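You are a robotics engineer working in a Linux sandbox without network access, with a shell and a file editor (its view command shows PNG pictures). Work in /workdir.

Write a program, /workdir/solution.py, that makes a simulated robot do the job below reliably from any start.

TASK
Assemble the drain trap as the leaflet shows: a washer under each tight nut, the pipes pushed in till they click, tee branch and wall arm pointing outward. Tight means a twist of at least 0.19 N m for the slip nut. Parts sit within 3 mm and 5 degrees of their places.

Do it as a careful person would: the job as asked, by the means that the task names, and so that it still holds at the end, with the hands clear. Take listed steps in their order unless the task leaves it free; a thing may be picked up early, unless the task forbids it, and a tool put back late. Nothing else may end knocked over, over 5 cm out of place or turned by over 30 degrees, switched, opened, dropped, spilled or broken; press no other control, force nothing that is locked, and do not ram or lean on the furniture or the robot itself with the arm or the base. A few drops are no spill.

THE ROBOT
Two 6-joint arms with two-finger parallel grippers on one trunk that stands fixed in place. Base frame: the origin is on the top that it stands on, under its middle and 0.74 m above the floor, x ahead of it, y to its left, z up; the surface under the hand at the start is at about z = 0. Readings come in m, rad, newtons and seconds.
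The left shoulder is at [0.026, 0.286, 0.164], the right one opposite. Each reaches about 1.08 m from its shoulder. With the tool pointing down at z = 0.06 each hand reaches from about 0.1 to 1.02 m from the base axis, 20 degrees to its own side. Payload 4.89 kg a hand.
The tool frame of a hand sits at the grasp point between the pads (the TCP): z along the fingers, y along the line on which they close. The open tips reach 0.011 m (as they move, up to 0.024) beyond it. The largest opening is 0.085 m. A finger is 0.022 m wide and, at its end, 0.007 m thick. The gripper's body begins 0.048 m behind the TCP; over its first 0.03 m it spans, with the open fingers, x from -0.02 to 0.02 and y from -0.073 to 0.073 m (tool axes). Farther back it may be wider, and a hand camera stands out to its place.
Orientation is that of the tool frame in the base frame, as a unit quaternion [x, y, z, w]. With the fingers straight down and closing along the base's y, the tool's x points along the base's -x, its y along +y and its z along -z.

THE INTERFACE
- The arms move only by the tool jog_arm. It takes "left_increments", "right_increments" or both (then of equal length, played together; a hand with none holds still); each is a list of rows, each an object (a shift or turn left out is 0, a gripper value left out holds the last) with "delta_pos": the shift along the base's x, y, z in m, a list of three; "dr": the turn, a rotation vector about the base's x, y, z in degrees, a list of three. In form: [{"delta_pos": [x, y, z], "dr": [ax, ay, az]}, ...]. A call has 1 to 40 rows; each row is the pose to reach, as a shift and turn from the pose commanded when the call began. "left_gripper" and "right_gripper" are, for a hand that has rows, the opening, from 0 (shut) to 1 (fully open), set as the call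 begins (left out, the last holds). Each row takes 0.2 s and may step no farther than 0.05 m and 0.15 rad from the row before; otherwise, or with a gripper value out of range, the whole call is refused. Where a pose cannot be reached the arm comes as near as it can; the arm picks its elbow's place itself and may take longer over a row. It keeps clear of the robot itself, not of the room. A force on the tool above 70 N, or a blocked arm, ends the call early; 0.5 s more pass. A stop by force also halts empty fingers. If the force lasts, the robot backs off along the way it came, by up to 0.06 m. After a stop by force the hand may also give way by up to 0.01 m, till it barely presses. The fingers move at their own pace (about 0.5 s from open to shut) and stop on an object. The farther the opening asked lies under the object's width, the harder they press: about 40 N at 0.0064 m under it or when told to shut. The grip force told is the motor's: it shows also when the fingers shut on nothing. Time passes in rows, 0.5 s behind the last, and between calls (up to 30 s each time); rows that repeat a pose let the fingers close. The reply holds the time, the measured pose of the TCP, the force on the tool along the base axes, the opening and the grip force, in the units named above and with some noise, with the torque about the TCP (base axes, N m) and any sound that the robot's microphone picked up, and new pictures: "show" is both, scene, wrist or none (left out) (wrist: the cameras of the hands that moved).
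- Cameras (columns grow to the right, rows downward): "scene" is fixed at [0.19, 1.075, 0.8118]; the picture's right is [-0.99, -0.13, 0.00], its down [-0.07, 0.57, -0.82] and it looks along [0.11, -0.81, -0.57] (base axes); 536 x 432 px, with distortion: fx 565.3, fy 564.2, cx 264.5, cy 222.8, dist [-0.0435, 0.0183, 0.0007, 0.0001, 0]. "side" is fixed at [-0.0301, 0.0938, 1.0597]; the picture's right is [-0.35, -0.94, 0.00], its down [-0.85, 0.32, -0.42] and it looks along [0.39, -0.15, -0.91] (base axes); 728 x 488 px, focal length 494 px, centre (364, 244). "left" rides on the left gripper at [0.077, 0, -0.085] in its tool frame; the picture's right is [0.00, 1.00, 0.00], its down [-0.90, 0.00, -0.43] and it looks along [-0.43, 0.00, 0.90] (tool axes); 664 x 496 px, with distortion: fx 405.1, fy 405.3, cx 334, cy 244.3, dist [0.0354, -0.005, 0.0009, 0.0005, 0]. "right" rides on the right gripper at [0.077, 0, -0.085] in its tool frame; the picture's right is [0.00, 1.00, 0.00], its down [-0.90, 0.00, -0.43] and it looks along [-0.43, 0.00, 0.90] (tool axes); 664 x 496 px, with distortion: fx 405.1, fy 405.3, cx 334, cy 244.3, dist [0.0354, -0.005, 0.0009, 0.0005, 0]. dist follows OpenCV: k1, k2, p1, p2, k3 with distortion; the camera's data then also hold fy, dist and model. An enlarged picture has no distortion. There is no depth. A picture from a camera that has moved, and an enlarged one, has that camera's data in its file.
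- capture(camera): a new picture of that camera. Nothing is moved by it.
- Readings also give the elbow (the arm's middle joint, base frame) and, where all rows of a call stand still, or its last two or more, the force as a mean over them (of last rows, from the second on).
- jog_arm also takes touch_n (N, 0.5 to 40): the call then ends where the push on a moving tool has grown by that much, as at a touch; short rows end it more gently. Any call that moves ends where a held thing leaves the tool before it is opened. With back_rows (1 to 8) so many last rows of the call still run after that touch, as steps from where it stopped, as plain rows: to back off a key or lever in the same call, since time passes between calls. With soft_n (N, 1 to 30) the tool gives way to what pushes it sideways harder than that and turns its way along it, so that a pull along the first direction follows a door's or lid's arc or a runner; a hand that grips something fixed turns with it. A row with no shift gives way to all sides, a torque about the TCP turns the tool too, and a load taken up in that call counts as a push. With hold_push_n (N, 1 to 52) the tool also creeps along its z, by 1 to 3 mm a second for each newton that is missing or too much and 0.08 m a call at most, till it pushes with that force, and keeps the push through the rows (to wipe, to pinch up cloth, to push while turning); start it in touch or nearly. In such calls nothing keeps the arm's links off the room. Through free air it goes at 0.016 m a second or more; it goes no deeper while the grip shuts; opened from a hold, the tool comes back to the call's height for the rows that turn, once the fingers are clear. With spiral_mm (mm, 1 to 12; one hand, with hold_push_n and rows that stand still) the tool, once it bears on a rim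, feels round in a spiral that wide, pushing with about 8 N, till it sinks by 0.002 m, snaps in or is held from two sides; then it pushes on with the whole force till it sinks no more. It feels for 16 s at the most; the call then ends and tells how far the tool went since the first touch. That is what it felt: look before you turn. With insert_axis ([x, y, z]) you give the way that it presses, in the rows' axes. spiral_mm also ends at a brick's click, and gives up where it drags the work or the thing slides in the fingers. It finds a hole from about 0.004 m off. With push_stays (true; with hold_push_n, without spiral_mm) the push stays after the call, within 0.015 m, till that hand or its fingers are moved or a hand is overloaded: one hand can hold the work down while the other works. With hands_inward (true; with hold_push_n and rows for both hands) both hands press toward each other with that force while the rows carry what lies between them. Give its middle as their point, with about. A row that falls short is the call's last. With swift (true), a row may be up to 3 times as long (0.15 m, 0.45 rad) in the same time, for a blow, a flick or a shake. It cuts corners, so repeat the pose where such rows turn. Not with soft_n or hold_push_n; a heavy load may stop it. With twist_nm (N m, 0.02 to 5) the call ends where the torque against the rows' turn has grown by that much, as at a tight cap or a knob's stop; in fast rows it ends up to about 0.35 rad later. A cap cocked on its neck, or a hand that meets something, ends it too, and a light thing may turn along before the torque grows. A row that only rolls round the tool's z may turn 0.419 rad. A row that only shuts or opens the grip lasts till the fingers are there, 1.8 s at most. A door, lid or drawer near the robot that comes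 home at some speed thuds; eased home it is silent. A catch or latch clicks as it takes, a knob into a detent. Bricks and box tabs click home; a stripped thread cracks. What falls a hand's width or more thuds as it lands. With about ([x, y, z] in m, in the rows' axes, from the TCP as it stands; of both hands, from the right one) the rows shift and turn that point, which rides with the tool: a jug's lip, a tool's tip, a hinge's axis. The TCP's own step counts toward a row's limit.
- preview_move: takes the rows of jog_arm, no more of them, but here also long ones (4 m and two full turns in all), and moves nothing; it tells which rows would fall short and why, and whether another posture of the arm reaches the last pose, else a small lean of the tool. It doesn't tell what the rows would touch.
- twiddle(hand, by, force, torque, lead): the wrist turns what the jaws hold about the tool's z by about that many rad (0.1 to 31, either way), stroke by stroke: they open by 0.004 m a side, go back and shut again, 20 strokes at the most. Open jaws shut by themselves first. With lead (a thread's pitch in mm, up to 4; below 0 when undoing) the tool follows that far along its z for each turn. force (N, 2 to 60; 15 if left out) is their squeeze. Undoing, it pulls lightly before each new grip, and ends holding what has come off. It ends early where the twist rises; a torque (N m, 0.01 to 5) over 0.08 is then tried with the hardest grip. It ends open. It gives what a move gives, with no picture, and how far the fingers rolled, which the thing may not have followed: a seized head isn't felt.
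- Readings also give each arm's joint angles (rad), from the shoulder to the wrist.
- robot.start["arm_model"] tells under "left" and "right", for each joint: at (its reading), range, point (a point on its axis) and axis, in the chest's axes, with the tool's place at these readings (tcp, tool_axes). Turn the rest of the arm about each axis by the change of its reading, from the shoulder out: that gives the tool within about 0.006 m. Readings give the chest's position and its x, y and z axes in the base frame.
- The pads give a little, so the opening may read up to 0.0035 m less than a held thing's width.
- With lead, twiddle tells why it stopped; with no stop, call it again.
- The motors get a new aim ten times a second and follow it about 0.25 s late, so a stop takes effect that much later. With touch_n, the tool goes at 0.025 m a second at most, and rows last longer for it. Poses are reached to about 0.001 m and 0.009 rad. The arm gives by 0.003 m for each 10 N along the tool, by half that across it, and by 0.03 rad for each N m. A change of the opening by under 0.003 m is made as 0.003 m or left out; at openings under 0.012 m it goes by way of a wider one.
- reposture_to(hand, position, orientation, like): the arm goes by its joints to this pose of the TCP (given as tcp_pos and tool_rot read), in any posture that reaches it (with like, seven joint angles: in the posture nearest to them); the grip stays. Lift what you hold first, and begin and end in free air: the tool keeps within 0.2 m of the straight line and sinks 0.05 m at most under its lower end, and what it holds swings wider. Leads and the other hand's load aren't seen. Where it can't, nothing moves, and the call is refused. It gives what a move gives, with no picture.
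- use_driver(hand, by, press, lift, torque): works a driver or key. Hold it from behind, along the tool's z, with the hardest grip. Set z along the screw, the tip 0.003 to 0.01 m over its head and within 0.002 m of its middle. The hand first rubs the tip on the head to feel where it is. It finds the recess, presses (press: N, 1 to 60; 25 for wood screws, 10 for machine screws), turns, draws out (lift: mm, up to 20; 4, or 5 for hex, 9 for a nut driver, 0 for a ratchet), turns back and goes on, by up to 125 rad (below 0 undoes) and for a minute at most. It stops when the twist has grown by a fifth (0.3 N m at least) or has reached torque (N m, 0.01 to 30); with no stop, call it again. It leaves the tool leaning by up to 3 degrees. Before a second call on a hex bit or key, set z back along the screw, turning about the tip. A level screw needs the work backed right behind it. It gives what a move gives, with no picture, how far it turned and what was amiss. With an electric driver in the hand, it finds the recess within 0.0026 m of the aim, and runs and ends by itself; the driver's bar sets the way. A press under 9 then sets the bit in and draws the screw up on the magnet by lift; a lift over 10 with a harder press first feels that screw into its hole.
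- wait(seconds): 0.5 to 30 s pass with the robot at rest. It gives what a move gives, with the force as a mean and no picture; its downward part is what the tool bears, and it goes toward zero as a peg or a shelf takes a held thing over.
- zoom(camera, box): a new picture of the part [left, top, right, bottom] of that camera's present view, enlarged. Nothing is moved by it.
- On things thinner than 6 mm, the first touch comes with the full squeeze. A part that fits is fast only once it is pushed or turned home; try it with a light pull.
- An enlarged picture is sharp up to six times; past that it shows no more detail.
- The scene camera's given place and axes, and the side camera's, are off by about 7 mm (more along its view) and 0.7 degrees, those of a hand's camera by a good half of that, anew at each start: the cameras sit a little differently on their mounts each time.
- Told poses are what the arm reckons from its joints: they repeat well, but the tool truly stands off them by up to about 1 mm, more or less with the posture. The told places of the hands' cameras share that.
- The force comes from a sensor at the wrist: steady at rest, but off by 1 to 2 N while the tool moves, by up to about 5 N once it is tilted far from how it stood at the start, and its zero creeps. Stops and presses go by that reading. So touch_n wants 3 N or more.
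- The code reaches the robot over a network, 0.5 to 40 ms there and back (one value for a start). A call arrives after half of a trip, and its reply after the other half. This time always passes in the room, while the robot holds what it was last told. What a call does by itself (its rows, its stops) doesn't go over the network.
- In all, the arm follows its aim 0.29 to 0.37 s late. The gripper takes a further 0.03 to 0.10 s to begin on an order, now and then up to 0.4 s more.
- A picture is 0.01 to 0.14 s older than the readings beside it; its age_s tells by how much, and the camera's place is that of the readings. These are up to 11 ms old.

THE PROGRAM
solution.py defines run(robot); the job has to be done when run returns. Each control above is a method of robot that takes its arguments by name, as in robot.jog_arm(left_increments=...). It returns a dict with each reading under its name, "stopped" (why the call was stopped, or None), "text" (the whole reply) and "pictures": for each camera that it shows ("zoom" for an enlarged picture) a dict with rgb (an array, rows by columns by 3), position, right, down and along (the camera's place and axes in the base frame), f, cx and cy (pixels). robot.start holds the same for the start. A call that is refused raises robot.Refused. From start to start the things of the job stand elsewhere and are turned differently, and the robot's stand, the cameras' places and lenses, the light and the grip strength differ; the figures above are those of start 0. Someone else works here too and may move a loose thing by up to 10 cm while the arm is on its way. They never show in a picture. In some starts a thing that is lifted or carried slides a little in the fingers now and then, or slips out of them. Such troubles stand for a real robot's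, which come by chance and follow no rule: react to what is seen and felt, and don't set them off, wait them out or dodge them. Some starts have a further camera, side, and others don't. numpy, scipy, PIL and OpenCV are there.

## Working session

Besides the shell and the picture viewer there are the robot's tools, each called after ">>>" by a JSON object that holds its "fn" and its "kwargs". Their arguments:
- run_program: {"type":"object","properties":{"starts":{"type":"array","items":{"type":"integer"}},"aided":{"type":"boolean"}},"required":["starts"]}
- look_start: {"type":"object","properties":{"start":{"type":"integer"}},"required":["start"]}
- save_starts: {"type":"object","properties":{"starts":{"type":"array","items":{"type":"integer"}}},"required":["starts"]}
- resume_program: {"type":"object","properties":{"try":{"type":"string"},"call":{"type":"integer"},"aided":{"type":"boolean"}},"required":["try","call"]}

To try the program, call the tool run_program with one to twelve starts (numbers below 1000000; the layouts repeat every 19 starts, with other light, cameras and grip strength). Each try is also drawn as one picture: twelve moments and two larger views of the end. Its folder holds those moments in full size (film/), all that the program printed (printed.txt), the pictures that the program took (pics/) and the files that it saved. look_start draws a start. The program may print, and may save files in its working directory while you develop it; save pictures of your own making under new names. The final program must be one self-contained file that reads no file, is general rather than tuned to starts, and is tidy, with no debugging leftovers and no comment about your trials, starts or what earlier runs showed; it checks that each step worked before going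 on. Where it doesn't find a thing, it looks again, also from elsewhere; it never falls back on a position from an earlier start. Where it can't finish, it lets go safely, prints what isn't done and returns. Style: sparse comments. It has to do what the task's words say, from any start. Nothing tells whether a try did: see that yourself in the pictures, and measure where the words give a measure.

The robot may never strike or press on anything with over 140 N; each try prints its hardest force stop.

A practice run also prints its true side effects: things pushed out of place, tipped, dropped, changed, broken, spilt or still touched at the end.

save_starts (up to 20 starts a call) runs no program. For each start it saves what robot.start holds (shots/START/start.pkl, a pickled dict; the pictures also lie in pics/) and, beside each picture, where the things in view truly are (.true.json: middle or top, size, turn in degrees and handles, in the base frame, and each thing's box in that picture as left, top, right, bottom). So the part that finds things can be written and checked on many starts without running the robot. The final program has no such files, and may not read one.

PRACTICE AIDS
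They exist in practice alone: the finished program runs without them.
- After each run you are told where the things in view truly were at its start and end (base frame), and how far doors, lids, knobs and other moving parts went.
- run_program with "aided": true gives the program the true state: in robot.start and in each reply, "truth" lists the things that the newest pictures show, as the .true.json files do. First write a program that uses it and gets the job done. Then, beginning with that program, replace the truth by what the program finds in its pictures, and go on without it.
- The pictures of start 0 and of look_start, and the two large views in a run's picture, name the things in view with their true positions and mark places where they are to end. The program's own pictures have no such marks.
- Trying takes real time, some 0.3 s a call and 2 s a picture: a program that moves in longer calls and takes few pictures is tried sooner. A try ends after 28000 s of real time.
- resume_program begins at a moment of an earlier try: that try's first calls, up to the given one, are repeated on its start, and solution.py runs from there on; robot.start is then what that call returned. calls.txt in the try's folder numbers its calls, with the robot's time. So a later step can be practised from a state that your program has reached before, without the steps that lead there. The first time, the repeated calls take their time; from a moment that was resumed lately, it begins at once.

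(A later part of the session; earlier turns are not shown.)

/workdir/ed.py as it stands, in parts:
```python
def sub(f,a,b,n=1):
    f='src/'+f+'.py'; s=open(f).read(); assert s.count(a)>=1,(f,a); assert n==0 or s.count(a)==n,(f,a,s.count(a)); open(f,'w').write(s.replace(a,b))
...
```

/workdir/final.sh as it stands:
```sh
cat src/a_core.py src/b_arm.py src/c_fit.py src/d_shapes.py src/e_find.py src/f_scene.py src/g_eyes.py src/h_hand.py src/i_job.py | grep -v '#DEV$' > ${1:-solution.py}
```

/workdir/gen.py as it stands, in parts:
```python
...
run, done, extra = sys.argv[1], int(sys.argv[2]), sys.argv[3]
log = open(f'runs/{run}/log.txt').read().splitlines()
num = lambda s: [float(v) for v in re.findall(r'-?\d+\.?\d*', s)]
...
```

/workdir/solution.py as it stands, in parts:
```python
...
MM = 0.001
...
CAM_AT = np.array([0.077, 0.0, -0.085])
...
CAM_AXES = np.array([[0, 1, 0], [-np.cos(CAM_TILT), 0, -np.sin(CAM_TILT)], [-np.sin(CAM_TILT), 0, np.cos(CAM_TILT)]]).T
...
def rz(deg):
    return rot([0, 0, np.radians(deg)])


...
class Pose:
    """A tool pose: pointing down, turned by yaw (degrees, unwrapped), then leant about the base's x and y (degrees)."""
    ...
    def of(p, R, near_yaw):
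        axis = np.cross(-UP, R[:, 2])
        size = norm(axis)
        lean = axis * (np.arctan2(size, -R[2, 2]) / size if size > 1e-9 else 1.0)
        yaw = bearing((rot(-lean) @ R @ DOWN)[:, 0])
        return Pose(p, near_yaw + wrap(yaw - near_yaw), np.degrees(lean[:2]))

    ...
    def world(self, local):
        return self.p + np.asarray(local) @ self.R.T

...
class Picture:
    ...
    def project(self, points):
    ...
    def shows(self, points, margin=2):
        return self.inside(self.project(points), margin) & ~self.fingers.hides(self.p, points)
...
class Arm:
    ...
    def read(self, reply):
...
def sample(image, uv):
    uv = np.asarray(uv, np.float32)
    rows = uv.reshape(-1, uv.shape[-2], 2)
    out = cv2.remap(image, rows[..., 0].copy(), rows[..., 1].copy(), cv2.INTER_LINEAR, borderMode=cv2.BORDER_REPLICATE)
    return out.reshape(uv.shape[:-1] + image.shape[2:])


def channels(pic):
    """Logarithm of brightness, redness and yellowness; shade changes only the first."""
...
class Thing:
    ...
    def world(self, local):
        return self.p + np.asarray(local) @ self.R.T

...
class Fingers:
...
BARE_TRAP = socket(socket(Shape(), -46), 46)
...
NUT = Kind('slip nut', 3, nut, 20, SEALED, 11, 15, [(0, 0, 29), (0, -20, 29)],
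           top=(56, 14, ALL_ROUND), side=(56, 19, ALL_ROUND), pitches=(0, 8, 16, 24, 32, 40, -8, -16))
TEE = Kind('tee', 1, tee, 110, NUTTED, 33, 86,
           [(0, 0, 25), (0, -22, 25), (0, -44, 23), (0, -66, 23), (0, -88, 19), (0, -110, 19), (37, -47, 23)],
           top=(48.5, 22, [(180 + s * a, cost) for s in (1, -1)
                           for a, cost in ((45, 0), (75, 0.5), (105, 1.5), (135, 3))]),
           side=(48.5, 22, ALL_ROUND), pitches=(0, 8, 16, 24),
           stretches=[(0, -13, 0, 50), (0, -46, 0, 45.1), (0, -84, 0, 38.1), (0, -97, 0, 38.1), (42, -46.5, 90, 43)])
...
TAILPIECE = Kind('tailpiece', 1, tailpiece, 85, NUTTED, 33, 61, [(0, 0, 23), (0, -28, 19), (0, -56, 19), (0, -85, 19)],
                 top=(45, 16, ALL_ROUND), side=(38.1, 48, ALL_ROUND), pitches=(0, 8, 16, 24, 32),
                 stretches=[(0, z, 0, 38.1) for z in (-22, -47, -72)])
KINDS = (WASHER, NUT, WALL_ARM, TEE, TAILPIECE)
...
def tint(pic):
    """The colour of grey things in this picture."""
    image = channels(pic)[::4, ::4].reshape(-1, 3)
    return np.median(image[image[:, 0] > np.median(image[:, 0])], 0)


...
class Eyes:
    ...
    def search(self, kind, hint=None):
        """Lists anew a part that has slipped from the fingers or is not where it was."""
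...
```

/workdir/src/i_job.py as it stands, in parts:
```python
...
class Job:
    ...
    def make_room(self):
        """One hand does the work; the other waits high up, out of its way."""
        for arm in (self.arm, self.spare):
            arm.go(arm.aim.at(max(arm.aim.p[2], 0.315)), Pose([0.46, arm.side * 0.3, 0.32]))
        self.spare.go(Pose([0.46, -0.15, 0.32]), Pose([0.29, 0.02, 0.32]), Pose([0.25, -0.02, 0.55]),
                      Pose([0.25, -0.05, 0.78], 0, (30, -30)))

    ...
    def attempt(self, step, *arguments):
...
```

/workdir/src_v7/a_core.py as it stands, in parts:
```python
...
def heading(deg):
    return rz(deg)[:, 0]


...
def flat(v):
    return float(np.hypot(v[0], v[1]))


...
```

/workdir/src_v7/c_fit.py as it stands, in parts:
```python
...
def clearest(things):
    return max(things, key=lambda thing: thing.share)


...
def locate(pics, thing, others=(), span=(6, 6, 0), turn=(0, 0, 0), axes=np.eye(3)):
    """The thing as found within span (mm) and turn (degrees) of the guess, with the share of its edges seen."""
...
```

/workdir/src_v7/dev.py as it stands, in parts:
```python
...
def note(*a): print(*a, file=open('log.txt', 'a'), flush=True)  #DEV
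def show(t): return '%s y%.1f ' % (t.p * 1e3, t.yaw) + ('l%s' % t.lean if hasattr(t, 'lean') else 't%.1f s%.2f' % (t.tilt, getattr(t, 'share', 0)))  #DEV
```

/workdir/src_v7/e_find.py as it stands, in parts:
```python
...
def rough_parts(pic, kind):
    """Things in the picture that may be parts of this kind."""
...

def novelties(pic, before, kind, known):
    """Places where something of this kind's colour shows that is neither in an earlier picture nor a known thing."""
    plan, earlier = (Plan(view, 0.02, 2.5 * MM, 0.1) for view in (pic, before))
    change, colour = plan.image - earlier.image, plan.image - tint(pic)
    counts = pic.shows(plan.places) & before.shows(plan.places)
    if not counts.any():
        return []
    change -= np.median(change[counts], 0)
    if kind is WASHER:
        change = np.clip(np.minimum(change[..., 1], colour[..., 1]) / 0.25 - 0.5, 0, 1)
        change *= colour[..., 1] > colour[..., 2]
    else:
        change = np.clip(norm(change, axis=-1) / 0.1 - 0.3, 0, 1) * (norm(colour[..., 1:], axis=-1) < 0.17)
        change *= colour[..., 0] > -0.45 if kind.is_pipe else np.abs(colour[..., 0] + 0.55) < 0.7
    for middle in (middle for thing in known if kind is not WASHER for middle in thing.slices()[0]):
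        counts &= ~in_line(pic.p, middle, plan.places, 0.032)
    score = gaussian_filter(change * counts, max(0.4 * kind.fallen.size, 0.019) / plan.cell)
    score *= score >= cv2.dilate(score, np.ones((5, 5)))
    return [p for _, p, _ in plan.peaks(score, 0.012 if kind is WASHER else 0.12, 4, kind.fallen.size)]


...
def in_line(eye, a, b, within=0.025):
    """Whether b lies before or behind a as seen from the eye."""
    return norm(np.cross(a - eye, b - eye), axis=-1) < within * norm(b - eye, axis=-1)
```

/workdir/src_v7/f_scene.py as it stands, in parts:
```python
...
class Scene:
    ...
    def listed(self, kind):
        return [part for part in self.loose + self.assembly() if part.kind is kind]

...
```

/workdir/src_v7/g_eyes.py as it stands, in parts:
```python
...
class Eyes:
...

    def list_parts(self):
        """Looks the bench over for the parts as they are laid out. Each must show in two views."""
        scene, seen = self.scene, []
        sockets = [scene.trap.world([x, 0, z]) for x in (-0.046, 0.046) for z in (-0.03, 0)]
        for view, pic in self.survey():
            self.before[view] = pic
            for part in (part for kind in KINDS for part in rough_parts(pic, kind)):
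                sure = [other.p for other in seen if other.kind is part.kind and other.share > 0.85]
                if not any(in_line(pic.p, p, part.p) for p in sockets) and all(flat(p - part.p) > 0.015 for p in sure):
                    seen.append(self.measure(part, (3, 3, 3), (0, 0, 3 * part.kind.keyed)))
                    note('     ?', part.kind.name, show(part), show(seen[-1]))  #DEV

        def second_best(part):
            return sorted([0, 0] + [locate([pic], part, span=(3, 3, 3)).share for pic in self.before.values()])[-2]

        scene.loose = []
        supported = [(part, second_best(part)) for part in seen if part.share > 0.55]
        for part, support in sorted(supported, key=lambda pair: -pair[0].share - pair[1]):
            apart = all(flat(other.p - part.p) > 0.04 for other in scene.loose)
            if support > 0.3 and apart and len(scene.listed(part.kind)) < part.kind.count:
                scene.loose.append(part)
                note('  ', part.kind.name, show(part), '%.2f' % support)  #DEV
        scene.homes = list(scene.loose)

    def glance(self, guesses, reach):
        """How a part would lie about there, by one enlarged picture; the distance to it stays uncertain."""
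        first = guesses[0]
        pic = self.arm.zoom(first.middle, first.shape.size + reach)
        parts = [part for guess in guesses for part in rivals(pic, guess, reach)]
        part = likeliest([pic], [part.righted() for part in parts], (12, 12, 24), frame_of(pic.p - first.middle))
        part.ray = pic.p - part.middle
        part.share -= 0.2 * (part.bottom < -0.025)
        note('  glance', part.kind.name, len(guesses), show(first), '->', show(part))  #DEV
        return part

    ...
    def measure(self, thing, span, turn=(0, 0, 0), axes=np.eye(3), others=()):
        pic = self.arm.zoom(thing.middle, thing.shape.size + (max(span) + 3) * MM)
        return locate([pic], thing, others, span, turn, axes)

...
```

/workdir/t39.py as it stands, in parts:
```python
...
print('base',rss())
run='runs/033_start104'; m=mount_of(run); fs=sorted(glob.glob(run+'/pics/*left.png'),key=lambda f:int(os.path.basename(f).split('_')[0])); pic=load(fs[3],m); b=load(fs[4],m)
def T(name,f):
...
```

```bash
cd /workdir && cat src/a_core.py src/d_shapes.py; cat y1.py | head -50
```

```text
"""Assembles the drain trap with the left hand, guided by that hand's camera and its sense of force."""
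from contextlib import contextmanager, suppress
from itertools import product

import cv2
import numpy as np
from numpy.lib.stride_tricks import sliding_window_view
from numpy.linalg import norm
from scipy.ndimage import gaussian_filter
from scipy.optimize import least_squares
from scipy.spatial.transform import Rotation as Rot

MM = 0.001
UP = np.array([0.0, 0.0, 1.0])
DOWN = np.diag([-1.0, 1.0, -1.0])
CAM_AT = np.array([0.077, 0.0, -0.085])
CAM_TILT = np.radians(25.4)
CAM_AXES = np.array([[0, 1, 0], [-np.cos(CAM_TILT), 0, -np.sin(CAM_TILT)], [-np.sin(CAM_TILT), 0, np.cos(CAM_TILT)]]).T
FULL_OPEN = 0.085
BENCH_X, BENCH_Y = (0.05, 0.52), (-0.62, 0.58)
MAST = [(0.0, 0.0, 0.04, 1.2, 0.0), (0.04, 0.0, 0.04, 0.11, 0.0)]
OTHER_BASE = np.array([0.06, -0.42, 0.147])
SHELF_X, SHELF_Z = 0.38, 0.635
MAX_ROLL = 169.0
ON_EDGE = 56.0


def rot(v):
    return cv2.Rodrigues(np.asarray(v, float))[0]


def ry(deg):
    return rot([0, np.radians(deg), 0])


def rz(deg):
    return rot([0, 0, np.radians(deg)])


def heading(deg):
    return rz(deg)[:, 0]


def bearing(v):
    return float(np.degrees(np.arctan2(v[1], v[0])))


def wrap(deg):
    return (deg + 180.0) % 360.0 - 180.0


def unit(v):
    return v / norm(v)


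def vec(x, y, z):
    return np.array([x, y, z], float)


def flat(v):
    return float(np.hypot(v[0], v[1]))


def tip_reach(width):
    """How far the fingertips stand beyond the TCP at this opening."""
    return float(np.interp(width / MM, [20, 38, 44, 52, 70, 85], [24.3, 23.2, 22.2, 20.8, 16.5, 11.0])) * MM


class Pose:
    """A tool pose: pointing down, turned by yaw (degrees, unwrapped), then leant about the base's x and y (degrees)."""

    def __init__(self, p, yaw=0.0, lean=(0.0, 0.0)):
        self.p = np.array(p, float)
        self.yaw = float(yaw)
        self.lean = np.array(lean, float)
        self.R = rot(np.radians([*self.lean, 0.0])) @ rz(self.yaw) @ DOWN
        self.sideways = np.hypot(*self.lean) > 42

    @staticmethod
    def of(p, R, near_yaw):
        axis = np.cross(-UP, R[:, 2])
        size = norm(axis)
        lean = axis * (np.arctan2(size, -R[2, 2]) / size if size > 1e-9 else 1.0)
        yaw = bearing((rot(-lean) @ R @ DOWN)[:, 0])
        return Pose(p, near_yaw + wrap(yaw - near_yaw), np.degrees(lean[:2]))

    @staticmethod
    def pitched(p, yaw, pitch):
        """A positive pitch brings the hand's camera up on top."""
        return Pose(p, yaw, pitch * rz(yaw)[:2, 1])

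    def spun(self):
        """This pose at each yaw that the wrist may have for it."""
        return [Pose(self.p, yaw, self.lean) for yaw in wrap(self.yaw) + np.array([-360, 0, 360]) if -290 < yaw < 200]

    def moved(self, d):
        return Pose(self.p + d, self.yaw, self.lean)

    def at(self, z):
        return Pose([self.p[0], self.p[1], z], self.yaw, self.lean)

    def toward(self, other, t):
        return Pose(self.p + t * (other.p - self.p), self.yaw + t * (other.yaw - self.yaw),
                    self.lean + t * (other.lean - self.lean))

    def turn_to(self, other):
        return np.radians(abs(other.yaw - self.yaw) + norm(other.lean - self.lean))

    def world(self, local):
        return self.p + np.asarray(local) @ self.R.T

    def local(self, world):
        return (np.asarray(world) - self.p) @ self.R


def looking_at(target, yaw, dist, pitch=25.0):
    """The tool pose that has the target in the middle of the hand's picture; at pitch 25 the view is straight down."""
    pose = Pose.pitched(target, yaw, pitch)
    return pose.moved(-pose.R @ (CAM_AT + dist * CAM_AXES[:, 2]))


class Picture:
    def __init__(self, data, mount, fingers):
        self.fingers = fingers
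        self.rgb = np.asarray(data['rgb'])
        self.h, self.w = self.rgb.shape[:2]
        self.f = np.array([data['f'], data.get('fy', data['f'])], float)
        self.c = np.array([data['cx'], data['cy']], float)
        self.dist = np.array(data['dist'], float) if 'dist' in data else None
        self.told_p = np.array(data['position'], float)
        u, _, vt = np.linalg.svd(np.array([data['right'], data['down'], data['along']], float).T)
        self.told_R = u @ vt
        self.correct(mount)
        self.channels = None

    def correct(self, mount):
        self.p = self.told_p + self.told_R @ mount[:3]
        self.R = self.told_R @ rot(mount[3:])

    def project(self, points):
        d = (np.asarray(points) - self.p) @ self.R
        n = d[..., :2] / np.maximum(d[..., 2:], 1e-3)
        if self.dist is not None:
            k1, k2, p1, p2, k3 = self.dist
            x, y = np.clip(n[..., 0], -1.6, 1.6), np.clip(n[..., 1], -1.6, 1.6)
            r2 = x * x + y * y
            k = 1 + r2 * (k1 + r2 * (k2 + r2 * k3))
            n = np.stack([x * k + 2 * p1 * x * y + p2 * (r2 + 2 * x * x),
                          y * k + p1 * (r2 + 2 * y * y) + 2 * p2 * x * y], -1)
        return n * self.f + self.c

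    def scale(self, point):
        return self.f[0] / max((np.asarray(point) - self.p) @ self.R[:, 2], 1e-3)

    def inside(self, uv, margin=2):
        return ((uv[..., 0] >= margin) & (uv[..., 0] < self.w - margin)
                & (uv[..., 1] >= margin) & (uv[..., 1] < self.h - margin))

    def shows(self, points, margin=2):
        return self.inside(self.project(points), margin) & ~self.fingers.hides(self.p, points)


SEATED, FREE, FALLEN = range(3)


def socket(shape, x=0, n=60):
    at = vec(x, 0, 0)
    shape.rim(25.05, 0, origin=at, n=n).rim(22.8, 0, origin=at, n=n).rim(19.45, -2.7, LIGHTER, origin=at, n=n)
    return shape.bulk(22.8, 25, at, at - 3 * UP).bulk(0, 25, at - 3.3 * UP, at - 23.5 * UP)


def washer(state, z=0):
    at, shape = z * UP, Shape()
    shape.rim(22.1, 0, -REDDER, -1, at).rim(19.47, -0.5, REDDER, 1, at).rim(19.72, -9, REDDER, -1, at)
    return shape.rim(22.15, -6.3 if state == SEATED else -9, -REDDER, 1, at).bulk(19.6, 22.0, at, at - 9 * UP)


def nut(state, z=0):
    at, shape = z * UP, Shape()
    shape.rim(20.85, 0, origin=at).rim(27.75, -0.3, origin=at)
    if state == FALLEN:
        shape.rim(19.7, -2.3).rim(26.2, -20).rim(28.6, -20).flanks(np.linspace((0, 0, -2), (0, 0, -18), 8), 28.3)
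    else:
        shape.rim(19.8, -1, origin=at).rim(28.5, -20, outline=1, origin=at, n=30)
    return shape.bulk(20.3, 27.5, at, at - 3 * UP).bulk(25.8, 27.8, at - UP, at - 20 * UP)


def spigot(shape, top, bottom, state):
    """The plain lower end of a pipe, part of which a holder or a socket hides."""
    if state == SEATED:
        return shape.pipe(19.1, (0, 0, top), (0, 0, bottom + 36), 12)
    shape.pipe(19.1, (0, 0, top), (0, 0, bottom), 12 if state == FREE else int((top - bottom) / 2.5))
    if state == FALLEN:
        shape.rim(16.8, bottom, LIGHTER, n=30)
    return shape.rim(19.0, bottom, outline=1, n=80 if state == FREE else 40)


def tee(state):
    at, x = vec(0, 0, -46.5), vec(1, 0, 0)
    if state == FALLEN:
        shape = socket(Shape(), n=40).flanks(np.linspace((0, 0, -1), (0, 0, -23), 10), 24.7)
        shape.pipe(22.55, (0, 0, -23.7), (0, 0, -66.5), 18)
    else:
        shape = socket(Shape()).rim(25, -23.7, outline=1, n=30).pipe(22.55, (0, 0, -23.7), (0, 0, -66.5), 8)
    n = 36 if state == FALLEN else 60
    shape.rim(22.55, -66.5, outline=1, n=30).pipe(21.5, at + 32 * x, at + 52 * x).bulk(0, 19, at, at + 32 * x)
    return spigot(shape.rim(21.5, 32, origin=at, axis=x, n=n).rim(21.5, 52, origin=at, axis=x, n=n), -66.5, -110, state)


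def wall_arm(state):
    a = np.radians(np.linspace(0, 90, 21))[:, None]
    bend = 35 * np.hstack([1 - np.cos(a), 0 * a, np.sin(a) - 1])
    shape = Shape().flanks(bend, 19.1).pipe(19.1, (35, 0, 0), (135, 0, 0), 8 if state == FREE else 30)
    if state != FREE:
        shape.rim(19.1, 135, axis=vec(1, 0, 0))
    for i in range(0, 20, 4):
        shape.bulk(0, 19, bend[i], bend[i + 4])
    return spigot(shape, -35, -90, state)


def tailpiece(state):
    shape = Shape().rim(22.55, 0).rim(*((22.55, -3) if state == FALLEN else (16.9, 0)))
    return spigot(shape.bulk(0, 22.5, (0, 0, 0), (0, 0, -3)), -3, -85, state)


def board(shape):
    for out, along, half, wide in ((vec(1, 0, 0), vec(0, 1, 0), 95, 75), (vec(0, 1, 0), vec(1, 0, 0), 75, 95)):
        for sign in (1, -1):
            for z, outline in ((-100, -1), (-118, 1)):
                middle = sign * half * out + z * UP
                shape.line(middle - 0.9 * wide * along, middle + 0.9 * wide * along, sign * out, -WARMER, outline)
    for x in (-46, 46):
        shape.bulk(0, 24, (x, 0, -23), (x, 0, -70))
    return shape.bulk(0, 34, (-46, 0, -70), (46, 0, -70))


SOCKET = socket(Shape())
SEALED = washer(SEATED, 6.3).rim(25.05, 0).bulk(0, 25, (0, 0, -3.3), (0, 0, -23.5))
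NUTTED = nut(SEATED, 9)
BOARD = board(Shape())
BARE_TRAP = socket(socket(Shape(), -46), 46)
TRAY_FLOOR, TRAY_RIM, BOARD_TOP, HOLDER_TOP, TRAP_TOP, NUT_TIGHT = 0.004, 0.012, 0.018, 0.034, 0.118, 0.009
ALL_ROUND = [(offset, 0) for offset in range(0, 360, 15)]


class Kind:
    """A kind of part, in mm. Its frame has z up its axis and x along its branch; length runs from there to its foot.
    It meets mouth on its socket, sinks in by travel and rests that high over it. Slices (x, z, radius) enclose it.
    Taken from the top or from the side, it has a width, the fingers reach down it by a bite, and the hand may be turned
    round it by certain offsets, each at a cost. A pipe has straight stretches (x, z, slope, width) to be lifted by."""

    def __init__(self, name, count, draw, length, mouth, travel, rest, slices, top, side, pitches, stretches=()):
        self.name, self.count, self.mouth = name, count, mouth
        self.top, self.side, self.pitches, self.stretches = top, side, pitches, stretches
        self.length, self.travel, self.rest, self.width = np.array([length, travel, rest, top[0]]) * MM
        self.opening = self.width + 0.014
        self.slices = np.array(slices) * MM
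        self.is_pipe, self.keyed = length > 50, self.slices[:, 0].any()
        self.seated, self.free, self.fallen = shapes = [draw(state) for state in (SEATED, FREE, FALLEN)]
        self.shape = self.seated if self.is_pipe else self.free
        for shape in shapes:
            shape.kind = self


WASHER = Kind('washer', 3, washer, 9, SOCKET, 3, 6.2, [(0, 0, 22.5), (0, -9, 22.5)],
              top=(44.2, 5.8, ALL_ROUND), side=(44.2, 13, ALL_ROUND), pitches=(0, 8, 16, 24, 32, -8, -16))
NUT = Kind('slip nut', 3, nut, 20, SEALED, 11, 15, [(0, 0, 29), (0, -20, 29)],
           top=(56, 14, ALL_ROUND), side=(56, 19, ALL_ROUND), pitches=(0, 8, 16, 24, 32, 40, -8, -16))
TEE = Kind('tee', 1, tee, 110, NUTTED, 33, 86,
           [(0, 0, 25), (0, -22, 25), (0, -44, 23), (0, -66, 23), (0, -88, 19), (0, -110, 19), (37, -47, 23)],
           top=(48.5, 22, [(180 + s * a, cost) for s in (1, -1)
                           for a, cost in ((45, 0), (75, 0.5), (105, 1.5), (135, 3))]),
           side=(48.5, 22, ALL_ROUND), pitches=(0, 8, 16, 24),
           stretches=[(0, -13, 0, 50), (0, -46, 0, 45.1), (0, -84, 0, 38.1), (0, -97, 0, 38.1), (42, -46.5, 90, 43)])
WALL_ARM = Kind('wall arm', 1, wall_arm, 90, NUTTED, 33, 66,
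                [(0, -35, 19), (0, -62, 19), (0, -90, 19), (10, -8, 22)] + [(x, 0, 20) for x in range(30, 126, 19)],
                top=(38.1, 38, [(0, 0), (180, 30)]),
                side=(38.1, 60, [(s * a, abs(a - 90) / 10) for s in (1, -1) for a in (80, 90, 100, 110)]),
                pitches=(0, 8, -8),
                stretches=[(0, -77, 0, 38.1), (0, -48, 0, 38.1), (10, -10, 45, 38.1)]
                + [(x, 0, 90, 38.1) for x in (48, 73, 98, 122)])
TAILPIECE = Kind('tailpiece', 1, tailpiece, 85, NUTTED, 33, 61, [(0, 0, 23), (0, -28, 19), (0, -56, 19), (0, -85, 19)],
                 top=(45, 16, ALL_ROUND), side=(38.1, 48, ALL_ROUND), pitches=(0, 8, 16, 24, 32),
                 stretches=[(0, z, 0, 38.1) for z in (-22, -47, -72)])
KINDS = (WASHER, NUT, WALL_ARM, TEE, TAILPIECE)
import json, sys, numpy as np
from PIL import Image
from solution import *
from picof import pics
mount = np.append(np.array([0.4, 2.2, -1.1]) * MM, np.radians([0.13, 0.28, -0.18]))
def load(f, width):
    d = json.load(open(f[:-4] + '.json')); d['rgb'] = np.array(Image.open(f).convert('RGB'))
    R = np.array([d['right'], d['down'], d['along']]).T @ CAM_AXES.T
    u, _, vt = np.linalg.svd(R); R = u @ vt
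    pose = Pose.of(np.array(d['position']) - R @ CAM_AT, R, -215)
    return Picture(d, mount, Fingers(pose, width)), pose
P = pics('051_start207')
for call, shape, p, w in ((277, WALL_ARM.free, (139.5, 57.2, 238.9), .038), (279, WALL_ARM.free, (189.7, 21.7, 231.5), .038), (293, WALL_ARM.seated, (189.7, 21.5, 183.8), WALL_ARM.opening)):
    pic, pose = load(P[call], w)
    for y0 in (144, 147):
        t = locate([pic], Thing(shape, np.array(p) * MM, rz(y0)), (), (6, 6, 6), (3, 3, 3))
        print(call, show(pose), show(t))
import cv2
ims = []
for call, shape, p, w in ((279, WALL_ARM.free, (188.6, 20.5, 231.9), .038), (293, WALL_ARM.seated, (189.8, 21.1, 183.8), WALL_ARM.opening)):
    pic, pose = load(P[call], w)
    im = cv2.resize(pic.rgb[..., ::-1].copy(), None, fx=1.3, fy=1.3, interpolation=cv2.INTER_CUBIC)
    for y0, col in ((144, (0, 255, 0)), (147, (0, 0, 255))):
        t = Thing(shape, np.array(p) * MM, rz(y0))
        pts = t.edges(pic.p)[0]; s = Sight(pic, t)
        for uv, u in zip(pic.project(pts), s.use):
            cv2.circle(im, tuple(int(round((v + .5) * 1.3 - .5)) for v in uv), 2 if u else 1, col if u else tuple(c // 2 for c in col), -1)
    ims.append(im)
cv2.imwrite('m.png', np.hstack(ims))
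```

```bash
cd /workdir && cat picof.py; cat src/b_arm.py | sed -n 1,160p; ls runs | wc -l; du -sh runs; nproc
```

```text
import sys, glob, os, re
def pics(run):
    calls = [l.split() for l in open(f'runs/{run}/calls.txt')]
    calls = [(int(c[0]), float(c[1]), c[3]) for c in calls if len(c) > 3 and c[3] in ('zoom', 'capture')]
    files = sorted((f for f in glob.glob(f'runs/{run}/pics/*.png') if not os.path.basename(f).startswith('000_')), key=lambda f: int(os.path.basename(f).split('_')[0]))
    assert len(calls) == len(files), (len(calls), len(files))
    return {c[0]: f for c, f in zip(calls, files)}
if __name__ == '__main__':
    p = pics(sys.argv[1]); print(' '.join(p[int(c)] for c in sys.argv[2:]))


class Trouble(Exception):
    """A step did not work out; it may be tried again."""


class Missing(Trouble):
    def __init__(self, kind, hint=None):
        super().__init__(f'the {kind.name} is not to be found')
        self.kind, self.hint = kind, hint


class Shifted(Trouble):
    def __init__(self):
        super().__init__('the trap is not where it was')


class Posture:
    """How an arm stands at a tool pose: the places of its joints, the wrist's roll (degrees) and the stretch."""

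    def __init__(self, arm, pose):
        z, shoulder = pose.R[:, 2], arm.shoulder
        self.wrist = wrist = pose.p - 0.242 * z
        azimuth = bearing(wrist - shoulder) + arm.side * np.degrees(np.arcsin(min(0.134 / flat(wrist - shoulder), 1)))
        across = heading(azimuth + 90)
        link = unit(np.cross(z, across))
        self.roll = pose.yaw - azimuth
        self.roll += wrap(np.degrees(np.arctan2(-link @ pose.R[:, 1], -link @ pose.R[:, 0])) - self.roll)
        self.offset = arm.side * 0.134 * across
        self.end = wrist - 0.1 * link + self.offset
        self.stretch = norm(self.end - shoulder)
        along = (self.end - shoulder) / self.stretch
        c = np.clip((0.425 ** 2 + self.stretch ** 2 - 0.392 ** 2) / (2 * 0.425 * self.stretch), -1, 1)
        self.elbow = shoulder + 0.425 * (c * along + np.sqrt(1 - c * c) * np.cross(along, across))
        self.shoulder = shoulder

    def forearm(self):
        return np.vstack([np.linspace(self.end, self.elbow, 8), (self.end + self.wrist) / 2])

    def upper_arm(self):
        return np.vstack([np.linspace(self.shoulder * [1, 1, 0], self.shoulder, 5),
                          self.shoulder - np.outer([0.4, 0.8, 1.2], self.offset),
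                          np.linspace(self.shoulder, self.elbow, 9) - self.offset])


class Arm:
    def __init__(self, robot, name):
        self.robot, self.name = robot, name
        self.side = 1.0 if name == 'left' else -1.0
        self.mount, self.clicks = np.zeros(6), 0
        self.lens = robot.start['pictures'][name]
        self.shoulder = np.add(robot.start['arm_model'][name]['point'][0], robot.start['chest position'])
        self.read(robot.start)
        self.resume()

    def read(self, reply):
        n = self.name
        joints = reply[n + '_joint angles']
        self.pose = Pose.of(reply[n + '_tcp_pos'], Rot.from_quat(reply[n + '_tool_rot']).as_matrix(),
                            self.side * np.degrees(joints[6] - joints[0]))
        self.force = np.array(reply.get(n + '_mean force', reply[n + '_wrist_force']))
        self.torque = np.array(reply[n + '_torque'])
        self.width = reply[n + '_grip_width']
        self.stopped = reply.get('stopped')
        self.clicks += 'snap' in str(reply.get('heard'))
        self.reply = reply  #DEV
        if reply.get('heard') or self.stopped and 'as was asked' not in self.stopped and 'twist at' not in self.stopped: note('  ! t%.0f' % reply['clock'], reply.get('heard'), '|', (self.stopped or '')[:130], show(self.pose))  #DEV

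    def resume(self):
        """Rows count from the commanded pose, which after a stop is known only by the readings."""
        self.aim, self.readings = self.pose, 1

    def rows(self, poses):
        rows, last = [], np.zeros(3)
        for pose in poses:
            turn = Rot.from_matrix(pose.R @ self.aim.R.T).as_rotvec(degrees=True)
            if norm(turn - last) > 180:
                turn -= 360 * unit(turn)
            rows.append({'delta_pos': (pose.p - self.aim.p).tolist(), 'dr': turn.tolist()})
            last = turn
        return {self.name + '_increments': rows}

    def call(self, control, **arguments):
        try:
            return getattr(self.robot, control)(**arguments)
        except self.robot.Refused as refusal:
            raise Trouble(f'the robot refused a call: {refusal}')

    def jog(self, poses, opening=None, **options):
        if opening is not None:
            options[self.name + '_gripper'] = float(np.clip(opening / FULL_OPEN, 0, 1))
        self.read(self.call('jog_arm', **self.rows(poses), **options))
        self.aim = poses[-1]
        if norm(self.pose.p - self.aim.p) > 0.025 or self.pose.turn_to(self.aim) > 0.15:
            self.stopped = self.stopped or 'out of reach'
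        if self.stopped or 'hold_push_n' in options:
            self.resume()

    def twiddle(self, by, lead):
        self.read(self.call('twiddle', hand=self.name, by=by, force=15, torque=0.3, lead=lead))
        self.resume()
        note(' twiddle', show(self.pose), self.reply.get('fingers rolled'), self.reply.get('strokes'))  #DEV
        return 'twist' in str(self.stopped)

    def steps(self, way, step, turn):
        poses, last = [], self.aim
        for pose in way:
            n = int(np.ceil(max(norm(pose.p - last.p) / step, last.turn_to(pose) / turn, 1e-3)))
            poses += [last.toward(pose, (i + 1) / n) for i in range(n)]
            last = pose
        return poses

    def move(self, *way, step=0.03, turn=0.13, opening=None, **options):
        poses = self.steps(way, step, turn) + [way[-1]] * 2
        n = 40 if self.aim.turn_to(way[-1]) < 2.6 else 20
        for i in range(0, len(poses), n):
            self.jog(poses[i:i + n], opening, **options)
            if self.stopped:
                return False
        return True

    def go(self, *way, **options):
        """Moves through free air to the end of the way."""
        for _ in range(3):
            if not self.move(*way, **options):
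                raise Trouble('the arm was stopped on its way')
            off = norm(self.pose.p - self.aim.p)
            if off < 1.5 * MM and self.pose.turn_to(self.aim) < 0.02:
                self.readings = min(self.readings + 1, 5)
                self.aim = self.aim.toward(self.pose, 1 / self.readings)
                return
            self.resume()
            way = way[-1:]
        if off > 3 * MM:
            raise Trouble('the arm fell short of its goal')

    def shift(self, d, **options):
        return self.move(self.aim.moved(d), **options)

    def grip(self, opening):
        self.jog([self.aim] * 5, opening)

    def can(self, *way):
        text = self.call('preview_move', **self.rows(self.steps(way, 1.0, 1.5)))['text']
        self.why = text  #DEV
        return 'fall short' not in text

    def shot(self, data):
        return Picture(data, self.mount, Fingers(self.pose, self.width))

    def picture(self):
        return self.shot(self.call('capture', camera=self.name)['pictures'][self.name])

    def zoom(self, centre, radius):
        R = self.pose.R @ CAM_AXES
        view = self.shot(dict(self.lens, position=self.pose.world(CAM_AT), right=R[:, 0], down=R[:, 1], along=R[:, 2]))
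        half = np.clip(radius * view.scale(centre), view.h / 12, view.h / 2) * np.array([view.w / view.h, 1.0])
        uv = np.clip(view.project(centre), half, [view.w, view.h] - half)
        box = [int(round(v)) for v in (*(uv - half), *(uv + half))]
        return self.shot(self.call('zoom', camera=self.name, box=box)['pictures']['zoom'])
80
4.5G	runs
2
```

```bash
cd /workdir && cat > surv.py <<'EOF'
import json, sys, re, glob, os, numpy as np
from PIL import Image
from solution import *
K = {k.name: k for k in KINDS}
def load(f, mount, width=0.085):
    d = json.load(open(f[:-4] + '.json')); d['rgb'] = np.array(Image.open(f).convert('RGB'))
    return d
def nums(s): return np.array([float(v) for v in re.findall(r'-?\d+\.?\d*(?:e-?\d+)?', s)])
def survey(run):
    log = open(f'runs/{run}/log.txt').read()
    m = re.search(r'calibrated \[(.*?)\] \[(.*?)\]', log)
    if not m: return None
    mount = np.append(nums(m[1]) * MM, np.radians(nums(m[2])))
    t = re.search(r'^trap \[(.*?)\] y(\S+)', log, re.M)
    trap = Thing(BARE_TRAP, nums(t[1]) * MM, rz(float(t[2])))
    head = log[t.start():log.index('== washer on A')]
    parts = [Thing(K[a].shape, nums(b) * MM, rz(float(c))) for a, b, c in re.findall(r'^   ([a-z][a-z ]*?) \[(.*?)\] y(\S+)', head, re.M)]
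    files = sorted((f for f in glob.glob(f'runs/{run}/pics/*.png') if not os.path.basename(f).startswith('000_')), key=lambda f: int(os.path.basename(f).split('_')[0]))
    i = next(i for i, f in enumerate(files) if 'zoom' in f)
    views = []
    for f in files[i:]:
        if f.endswith('left.png'):
            if len(views) == 6: break
            d = load(f, mount)
            R = np.array([d['right'], d['down'], d['along']]).T @ CAM_AXES.T
            u, _, vt = np.linalg.svd(R); R = u @ vt
            pose = Pose.of(np.array(d['position']) - R @ CAM_AT, R, -90)
            views.append((Picture(d, mount, Fingers(pose, 0.085)), []))
        elif views:
            d = json.load(open(f[:-4] + '.json'))
            if norm(np.array(d['position']) - views[-1][0].told_p) < 0.002:
                views[-1][1].append(f)
    return mount, trap, parts, views
if __name__ == '__main__':
    a = np.linspace(0, 2 * np.pi, 40, endpoint=False)
    for run in sorted(os.listdir('runs')):
        if not os.path.exists(f'runs/{run}/log.txt') or not os.path.exists(f'runs/{run}/pics'): continue
        try: s = survey(run)
        except Exception as e: print(run, 'err', repr(e)[:50]); continue
        if not s: continue
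        mount, trap, parts, views = s
        out = []
        for kind, r in ((NUT, 24), (TAILPIECE, 19.7), (TEE, 23.5)):
            v = []
            for part in parts:
                if part.kind is kind:
                    for pic, _ in views:
                        pts = part.world(np.column_stack([r * np.cos(a), r * np.sin(a), 0 * a]) * MM)
                        if pic.shows(pts).all():
                            v.append(np.median(sample(channels(pic), pic.project(pts)), 0)[0] - tint(pic)[0])
            out.append('%s %5.2f..%5.2f (%d)' % (kind.name[:4], min(v), max(v), len(v)) if v else kind.name + ' -')
        print(run, len(parts), ' | '.join(out))
EOF
python3 surv.py
```

```text
030_start100 9 slip -0.50..-0.18 (8) | tail  0.18.. 0.33 (4) | tee  0.06.. 0.22 (2)
030_start101 9 slip -0.49..-0.16 (7) | tail  0.18.. 0.30 (2) | tee  0.03.. 0.24 (2)
030_start102 9 slip -0.55..-0.09 (8) | tail  0.22.. 0.32 (3) | tee -0.02.. 0.25 (2)
030_start103 9 slip -0.49..-0.21 (8) | tail  0.18.. 0.31 (4) | tee  0.05.. 0.18 (2)
031_start1 9 slip -0.51..-0.13 (7) | tail  0.21.. 0.29 (4) | tee -0.00.. 0.19 (2)
031_start12 9 slip -0.35..-0.07 (5) | tail  0.19.. 0.35 (4) | tee  0.19.. 0.20 (2)
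031_start5 9 slip -0.69..-0.12 (7) | tail  0.06.. 0.36 (4) | tee -0.11.. 0.27 (2)
031_start7 9 slip -0.52..-0.10 (7) | tail  0.21.. 0.29 (3) | tee  0.01.. 0.20 (2)
032_start11 9 slip -0.49..-0.19 (8) | tail  0.19.. 0.33 (3) | tee  0.09.. 0.26 (2)
032_start2 9 slip -0.54..-0.17 (8) | tail  0.18.. 0.29 (3) | tee  0.00.. 0.22 (2)
032_start6 9 slip -0.58..-0.16 (8) | tail  0.20.. 0.25 (2) | tee  0.01.. 0.22 (2)
032_start9 9 slip -0.67..-0.20 (8) | tail  0.12.. 0.36 (4) | tee -0.00.. 0.23 (2)
033_start104 9 slip -0.62..-0.19 (8) | tail  0.15.. 0.33 (4) | tee -0.05.. 0.21 (2)
033_start105 err ValueError('substring not found')
033_start106 err ValueError('substring not found')
033_start107 8 slip -0.38..-0.06 (4) | tail  0.25.. 0.40 (4) | tee  0.18.. 0.19 (2)
033_start108 err ValueError('substring not found')
033_start109 9 slip -0.56..-0.17 (7) | tail  0.16.. 0.34 (4) | tee -0.01.. 0.23 (2)
033_start110 err ValueError('substring not found')
033_start111 err ValueError('substring not found')
033_start112 9 slip -0.51..-0.18 (8) | tail  0.15.. 0.29 (3) | tee  0.06.. 0.20 (2)
033_start113 9 slip -0.62..-0.08 (7) | tail  0.22.. 0.30 (3) | tee -0.03.. 0.19 (2)
033_start114 9 slip -0.62..-0.15 (8) | tail  0.17.. 0.30 (3) | tee  0.00.. 0.20 (2)
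033_start115 err ValueError('substring not found')
034_start124 9 slip -0.52..-0.22 (7) | tail  0.16.. 0.36 (3) | tee  0.04.. 0.24 (2)
034_start125 9 slip -0.55..-0.13 (8) | tail  0.17.. 0.31 (3) | tee -0.03.. 0.22 (2)
034_start127 9 slip -0.37..-0.05 (6) | tail  0.24.. 0.28 (4) | tee  0.14.. 0.16 (2)
034_start128 9 slip -0.51..-0.18 (8) | tail  0.17.. 0.32 (4) | tee  0.01.. 0.22 (2)
034_start129 9 slip -0.59..-0.16 (8) | tail  0.11.. 0.31 (4) | tee -0.01.. 0.23 (2)
034_start130 9 slip -0.37..-0.21 (6) | tail  0.04.. 0.33 (4) | tee  0.14.. 0.16 (2)
036_start1 9 slip -0.51..-0.12 (7) | tail  0.20.. 0.29 (4) | tee  0.02.. 0.19 (2)
036_start12 9 slip -0.34..-0.07 (5) | tail  0.18.. 0.34 (4) | tee  0.19.. 0.21 (2)
036_start17 9 slip -0.58..-0.08 (8) | tail  0.08.. 0.27 (4) | tee -0.00.. 0.20 (2)
036_start5 9 slip -0.69..-0.12 (7) | tail  0.07.. 0.36 (4) | tee -0.11.. 0.27 (2)
036_start9 9 slip -0.66..-0.20 (8) | tail  0.13.. 0.36 (4) | tee  0.01.. 0.24 (2)
038_start2 9 slip -0.52..-0.17 (8) | tail  0.17.. 0.29 (3) | tee  0.04.. 0.22 (2)
038_start5 9 slip -0.69..-0.12 (7) | tail  0.08.. 0.36 (4) | tee -0.09.. 0.26 (2)
038_start6 9 slip -0.56..-0.18 (8) | tail  0.20.. 0.25 (2) | tee -0.00.. 0.21 (2)
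038_start9 9 slip -0.66..-0.20 (8) | tail  0.13.. 0.36 (4) | tee -0.01.. 0.24 (2)
042_start14 9 slip -0.59..-0.15 (7) | tail  0.20.. 0.28 (3) | tee  0.00.. 0.22 (2)
042_start3 9 slip -0.51..-0.14 (8) | tail  0.11.. 0.30 (4) | tee -0.02.. 0.22 (2)
042_start8 9 slip -0.46..-0.20 (8) | tail  0.21.. 0.30 (4) | tee  0.08.. 0.20 (2)
043_start14 9 slip -0.59..-0.15 (8) | tail  0.20.. 0.29 (3) | tee -0.02.. 0.22 (2)
049_start11 9 slip -0.48..-0.18 (8) | tail  0.19.. 0.33 (3) | tee  0.09.. 0.26 (2)
049_start14 9 slip -0.59..-0.15 (8) | tail  0.14.. 0.29 (4) | tee -0.00.. 0.22 (2)
052_start207 9 slip -0.45..-0.15 (8) | tail  0.22.. 0.25 (3) | tee  0.09.. 0.14 (2)
056_start210 9 slip -0.50..-0.08 (7) | tail  0.21.. 0.32 (4) | tee  0.05.. 0.23 (2)
056_start211 9 slip -0.53..-0.17 (8) | tail  0.16.. 0.27 (3) | tee  0.04.. 0.21 (2)
056_start212 9 slip -0.42..-0.17 (8) | tail  0.20.. 0.30 (4) | tee  0.06.. 0.19 (2)
056_start213 9 slip -0.40..-0.10 (5) | tail  0.20.. 0.37 (4) | tee  0.17.. 0.19 (2)
056_start214 9 slip -0.56..-0.15 (8) | tail  0.15.. 0.30 (4) | tee  0.01.. 0.21 (2)
057_start215 9 slip -0.51..-0.18 (7) | tail  0.25.. 0.26 (2) | tee  0.06.. 0.23 (2)
057_start216 9 slip -1.05..-0.25 (6) | tail -0.47..-0.23 (2) | tee -0.03.. 0.22 (2)
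057_start217 9 slip -0.58..-0.17 (8) | tail  0.16.. 0.31 (4) | tee -0.05.. 0.20 (2)
057_start218 9 slip -0.52..-0.22 (8) | tail  0.17.. 0.30 (4) | tee  0.03.. 0.22 (2)
057_start219 9 slip -0.51..-0.15 (7) | tail  0.20.. 0.27 (3) | tee  0.02.. 0.20 (2)
057_start230 9 slip -0.47..-0.20 (8) | tail  0.23.. 0.25 (3) | tee  0.09.. 0.21 (2)
```

```bash
cd /workdir && cp -r src src_v8 && cat > /tmp/e.py <<'EOF'
from ed import *
s = open('src/g_eyes.py').read()
a = s.index('    def list_parts(self):'); b = s.index('    def glance(self')
new = '''    def candidates(self):
        """Whatever may be a part as it is laid out, each with its measurements from different views."""
        groups = []
        sockets = [self.scene.trap.world([x, 0, z]) for x in (-0.046, 0.046) for z in (-0.03, 0)]

        def measured(part):
            part = self.measure(part, (3, 3, 3), (0, 0, 3 * part.kind.keyed))
            part.off_colour = off_colour(pic, part)
            note('     ?', part.kind.name, show(part), '%.2f' % part.off_colour)  #DEV
            return part

        for view, pic in self.survey():
            self.before[view] = pic
            for group in groups:
                best = clearest(group)
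                if best.share > 0.55 and sum(part.share > 0.8 for part in group) < 2 and pic.shows(best.p):
                    group.append(measured(best))
            note('     view', view)  #DEV
            for part in (part for kind in KINDS for part in rough_parts(pic, kind)):
                sure = [other.p for other in map(clearest, groups) if other.kind is part.kind and other.share > 0.85]
                if not any(in_line(pic.p, p, part.p) for p in sockets) and all(flat(p - part.p) > 0.015 for p in sure):
                    groups.append([measured(part)])
        return [group for group in groups if clearest(group).share > 0.55]

    def list_parts(self):
        """Lists the likeliest candidates of each kind. Each must show in two views."""
        scene, rated = self.scene, []
        for group in self.candidates():
            part = clearest(group)
            close = [other.share for other in group]
            wide = [locate([pic], part, span=(3, 3, 3)).share for pic in self.before.values()]
            support = max(sorted([0, 0] + shares)[-2] for shares in (close, wide))
            if support > 0.3:
                rated.append((part.share + support - part.off_colour, part))
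        scene.loose = []
        for rating, part in sorted(rated, key=lambda pair: -pair[0]):
            apart = all(flat(other.p - part.p) > 0.04 for other in scene.loose)
            if apart and len(scene.listed(part.kind)) < part.kind.count:
                scene.loose.append(part)
                note('  ', part.kind.name, show(part), '%.2f' % rating)  #DEV
            elif all(other.kind is not part.kind or flat(other.p - part.p) > 0.008 for other in scene.loose): note('    passed over', part.kind.name, show(part), '%.2f' % rating)  #DEV
        scene.homes = list(scene.loose)

'''
open('src/g_eyes.py', 'w').write(s[:a] + new + s[b:])
sub('e_find', '''def novelties(''', '''def off_colour(pic, part):
    """From above, a nut and the tailpiece are alike in shape, but one is darker than the bench and one lighter."""
    radius, sign = {NUT: (0.024, 1), TAILPIECE: (0.0197, -1)}.get(part.kind, (0.0, 0))
    ring = part.world([radius * heading(yaw) for yaw in range(0, 360, 10)])
    lightness = np.median(sample(channels(pic), pic.project(ring))[:, 0]) - tint(pic)[0]
    return float(np.clip(2 * sign * lightness, 0, 0.4))


def novelties(''')
EOF
python3 /tmp/e.py && cat x9.py && cat x8.py | head -40 && cat src/dev.py && cat build.sh final.sh
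```

```text
def run(robot):
    st = robot.start
    print('pose', st['left_tcp_pos'], st['left_wrist_force'], st['left_torque'], st.get('heard'), st.get('stopped'), st['left_grip_width'])
    for t in robot.capture(camera='left').get('truth') or []:
        if t['name'] in ('wall arm', 'clamped trap bend'): print({k: v for k, v in t.items() if k not in ('box',)})


_fetch, _twiddle, _set_in = Job.fetch, Arm.twiddle, Hand.set_in
SEEN = {}
def _f(self, kind, seat):
    key = (kind.name, tuple(seat.p))
    first = key not in SEEN; SEEN[key] = 1
    _fetch(self, kind, seat)
    rng = np.random.default_rng(int(self.arm.lens['rgb'].sum()) + len(SEEN))
    if first and len(SEEN) in (1, 4, 5):
        t = self.scene.trap; d = rng.uniform(0.02, 0.07) * heading(rng.uniform(0, 360)); a = rng.uniform(-12, 12)
        self.scene.trap = Thing(BARE_TRAP, t.p + d, rz(t.yaw + a)); note('FAULT trap', show(t), d * 1e3, a)
def _t(self, by, lead):
    SEEN.setdefault('n', [0]) if False else None
    if by > 0 and _t.n < 4:
        _t.n += 1; note('FAULT twiddle'); return False
    return _twiddle(self, by, lead)
_t.n = 0
def _s(self, seat, yaws=None):
    if self.scene.held.kind is WALL_ARM:
        note('FAULT give up'); raise RuntimeError('injected')
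    return _set_in(self, seat, yaws)
Job.fetch, Arm.twiddle, Hand.set_in = _f, _t, _s
import time  #DEV
np.set_printoptions(suppress=True, linewidth=200, precision=1)  #DEV
def note(*a): print(*a, file=open('log.txt', 'a'), flush=True)  #DEV
def show(t): return '%s y%.1f ' % (t.p * 1e3, t.yaw) + ('l%s' % t.lean if hasattr(t, 'lean') else 't%.1f s%.2f' % (t.tilt, getattr(t, 'share', 0)))  #DEV
cat src/a_core.py src/dev.py src/b_arm.py src/c_fit.py src/d_shapes.py src/e_find.py src/f_scene.py src/g_eyes.py src/h_hand.py src/i_job.py $1 > solution.py; python3 -c "import solution"
cat src/a_core.py src/b_arm.py src/c_fit.py src/d_shapes.py src/e_find.py src/f_scene.py src/g_eyes.py src/h_hand.py src/i_job.py | grep -v '#DEV$' > ${1:-solution.py}
```

```bash
cd /workdir && sed -n 1,30p x5.py | cut -c1-200; cat > x10.py <<'EOF'


def run(robot):
    job = Job(robot)
    truth = robot.start.get('truth') or []
    job.make_room()
    job.attempt(job.look_round)
    ratings = [float(l.split()[-1]) for l in open('log.txt') if l.startswith('   ') and l[3] != ' ']
    over = [float(l.split()[-1]) for l in open('log.txt') if 'passed over' in l]
    worst = 0
    for part in job.scene.loose:
        d = [flat(np.array(t.get('middle', t.get('top'))) - (part.middle)) for t in truth if part.kind.name in t['name'] or t['name'] in part.kind.name]
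        worst = max(worst, min(d, default=9))
    print('listed', len(job.scene.loose), 'worst %.0f mm' % (worst * 1e3), 'least', min(ratings), 'passed', max(over, default=0), 't%.0f' % job.arm.reply['clock'])
EOF
bash build.sh x10.py; python3 - <<'EOF'
import json,glob
f=glob.glob('/workdir/shots/*/pics/*scene.true.json')[0]
for t in json.load(open(f))[:14] if isinstance(json.load(open(f)),list) else json.load(open(f)).items(): print(str(t)[:200])
EOF
```

```text
_jog, _init, _search, _fetch = Arm.jog, Job.__init__, Eyes.search, Job.fetch
PLAN, DONE = {}, set()
NAMES = dict(zip(KINDS, ('slip washer', 'slip nut', 'wall arm', 'baffle tee', 'tailpiece')))
def _job_init(self, robot):
    _init(self, robot); self.arm.job = self
    self.rng = np.random.default_rng(int(robot.start['pictures']['left']['rgb'].sum()) + SEED)
def _plan(self, kind, seat):
    key = (kind, tuple(seat.p))
    if key not in DONE:
        DONE.add(key); PLAN.clear()
        if self.rng.random() < ODDS[KINDS.index(kind)]: PLAN[kind] = int(self.rng.uniform(6, 42))
    _fetch(self, kind, seat)
def _slip(self, poses, opening=None, **options):
    job = getattr(self, 'job', None); held = job and job.scene.held
    if held and held.kind in PLAN and not options:
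        n = PLAN[held.kind]
        if n < len(poses):
            del PLAN[held.kind]
            if n: _jog(self, poses[:n])
            _jog(self, poses[n:n + 3], held.kind.opening + 0.01)
            _jog(self, [self.aim] * 2, held.kind.width - 0.012 - 0.007 * (held.kind is TAILPIECE))
            self.stopped = 'slipped'; self.resume(); note('SLIP', held.kind.name, show(self.pose))
            return
        PLAN[held.kind] -= len(poses)
    _jog(self, poses, opening, **options)
def _told(self, kind, hint=None):
    t0 = time.time(); _search(self, kind, hint)
    seen = set()
('time_s', 0.0)
('things', [{'name': 'clamped trap bend', 'centre': [0.264, -0.029, 0.059], 'size': [0.19, 0.15, 0.118], 'yaw': -13.0, 'tilt': 0, 'foot_top_z': [0.0, 0.118], 'box': [235, 182, 311, 242]}, {'name': 'sl
```

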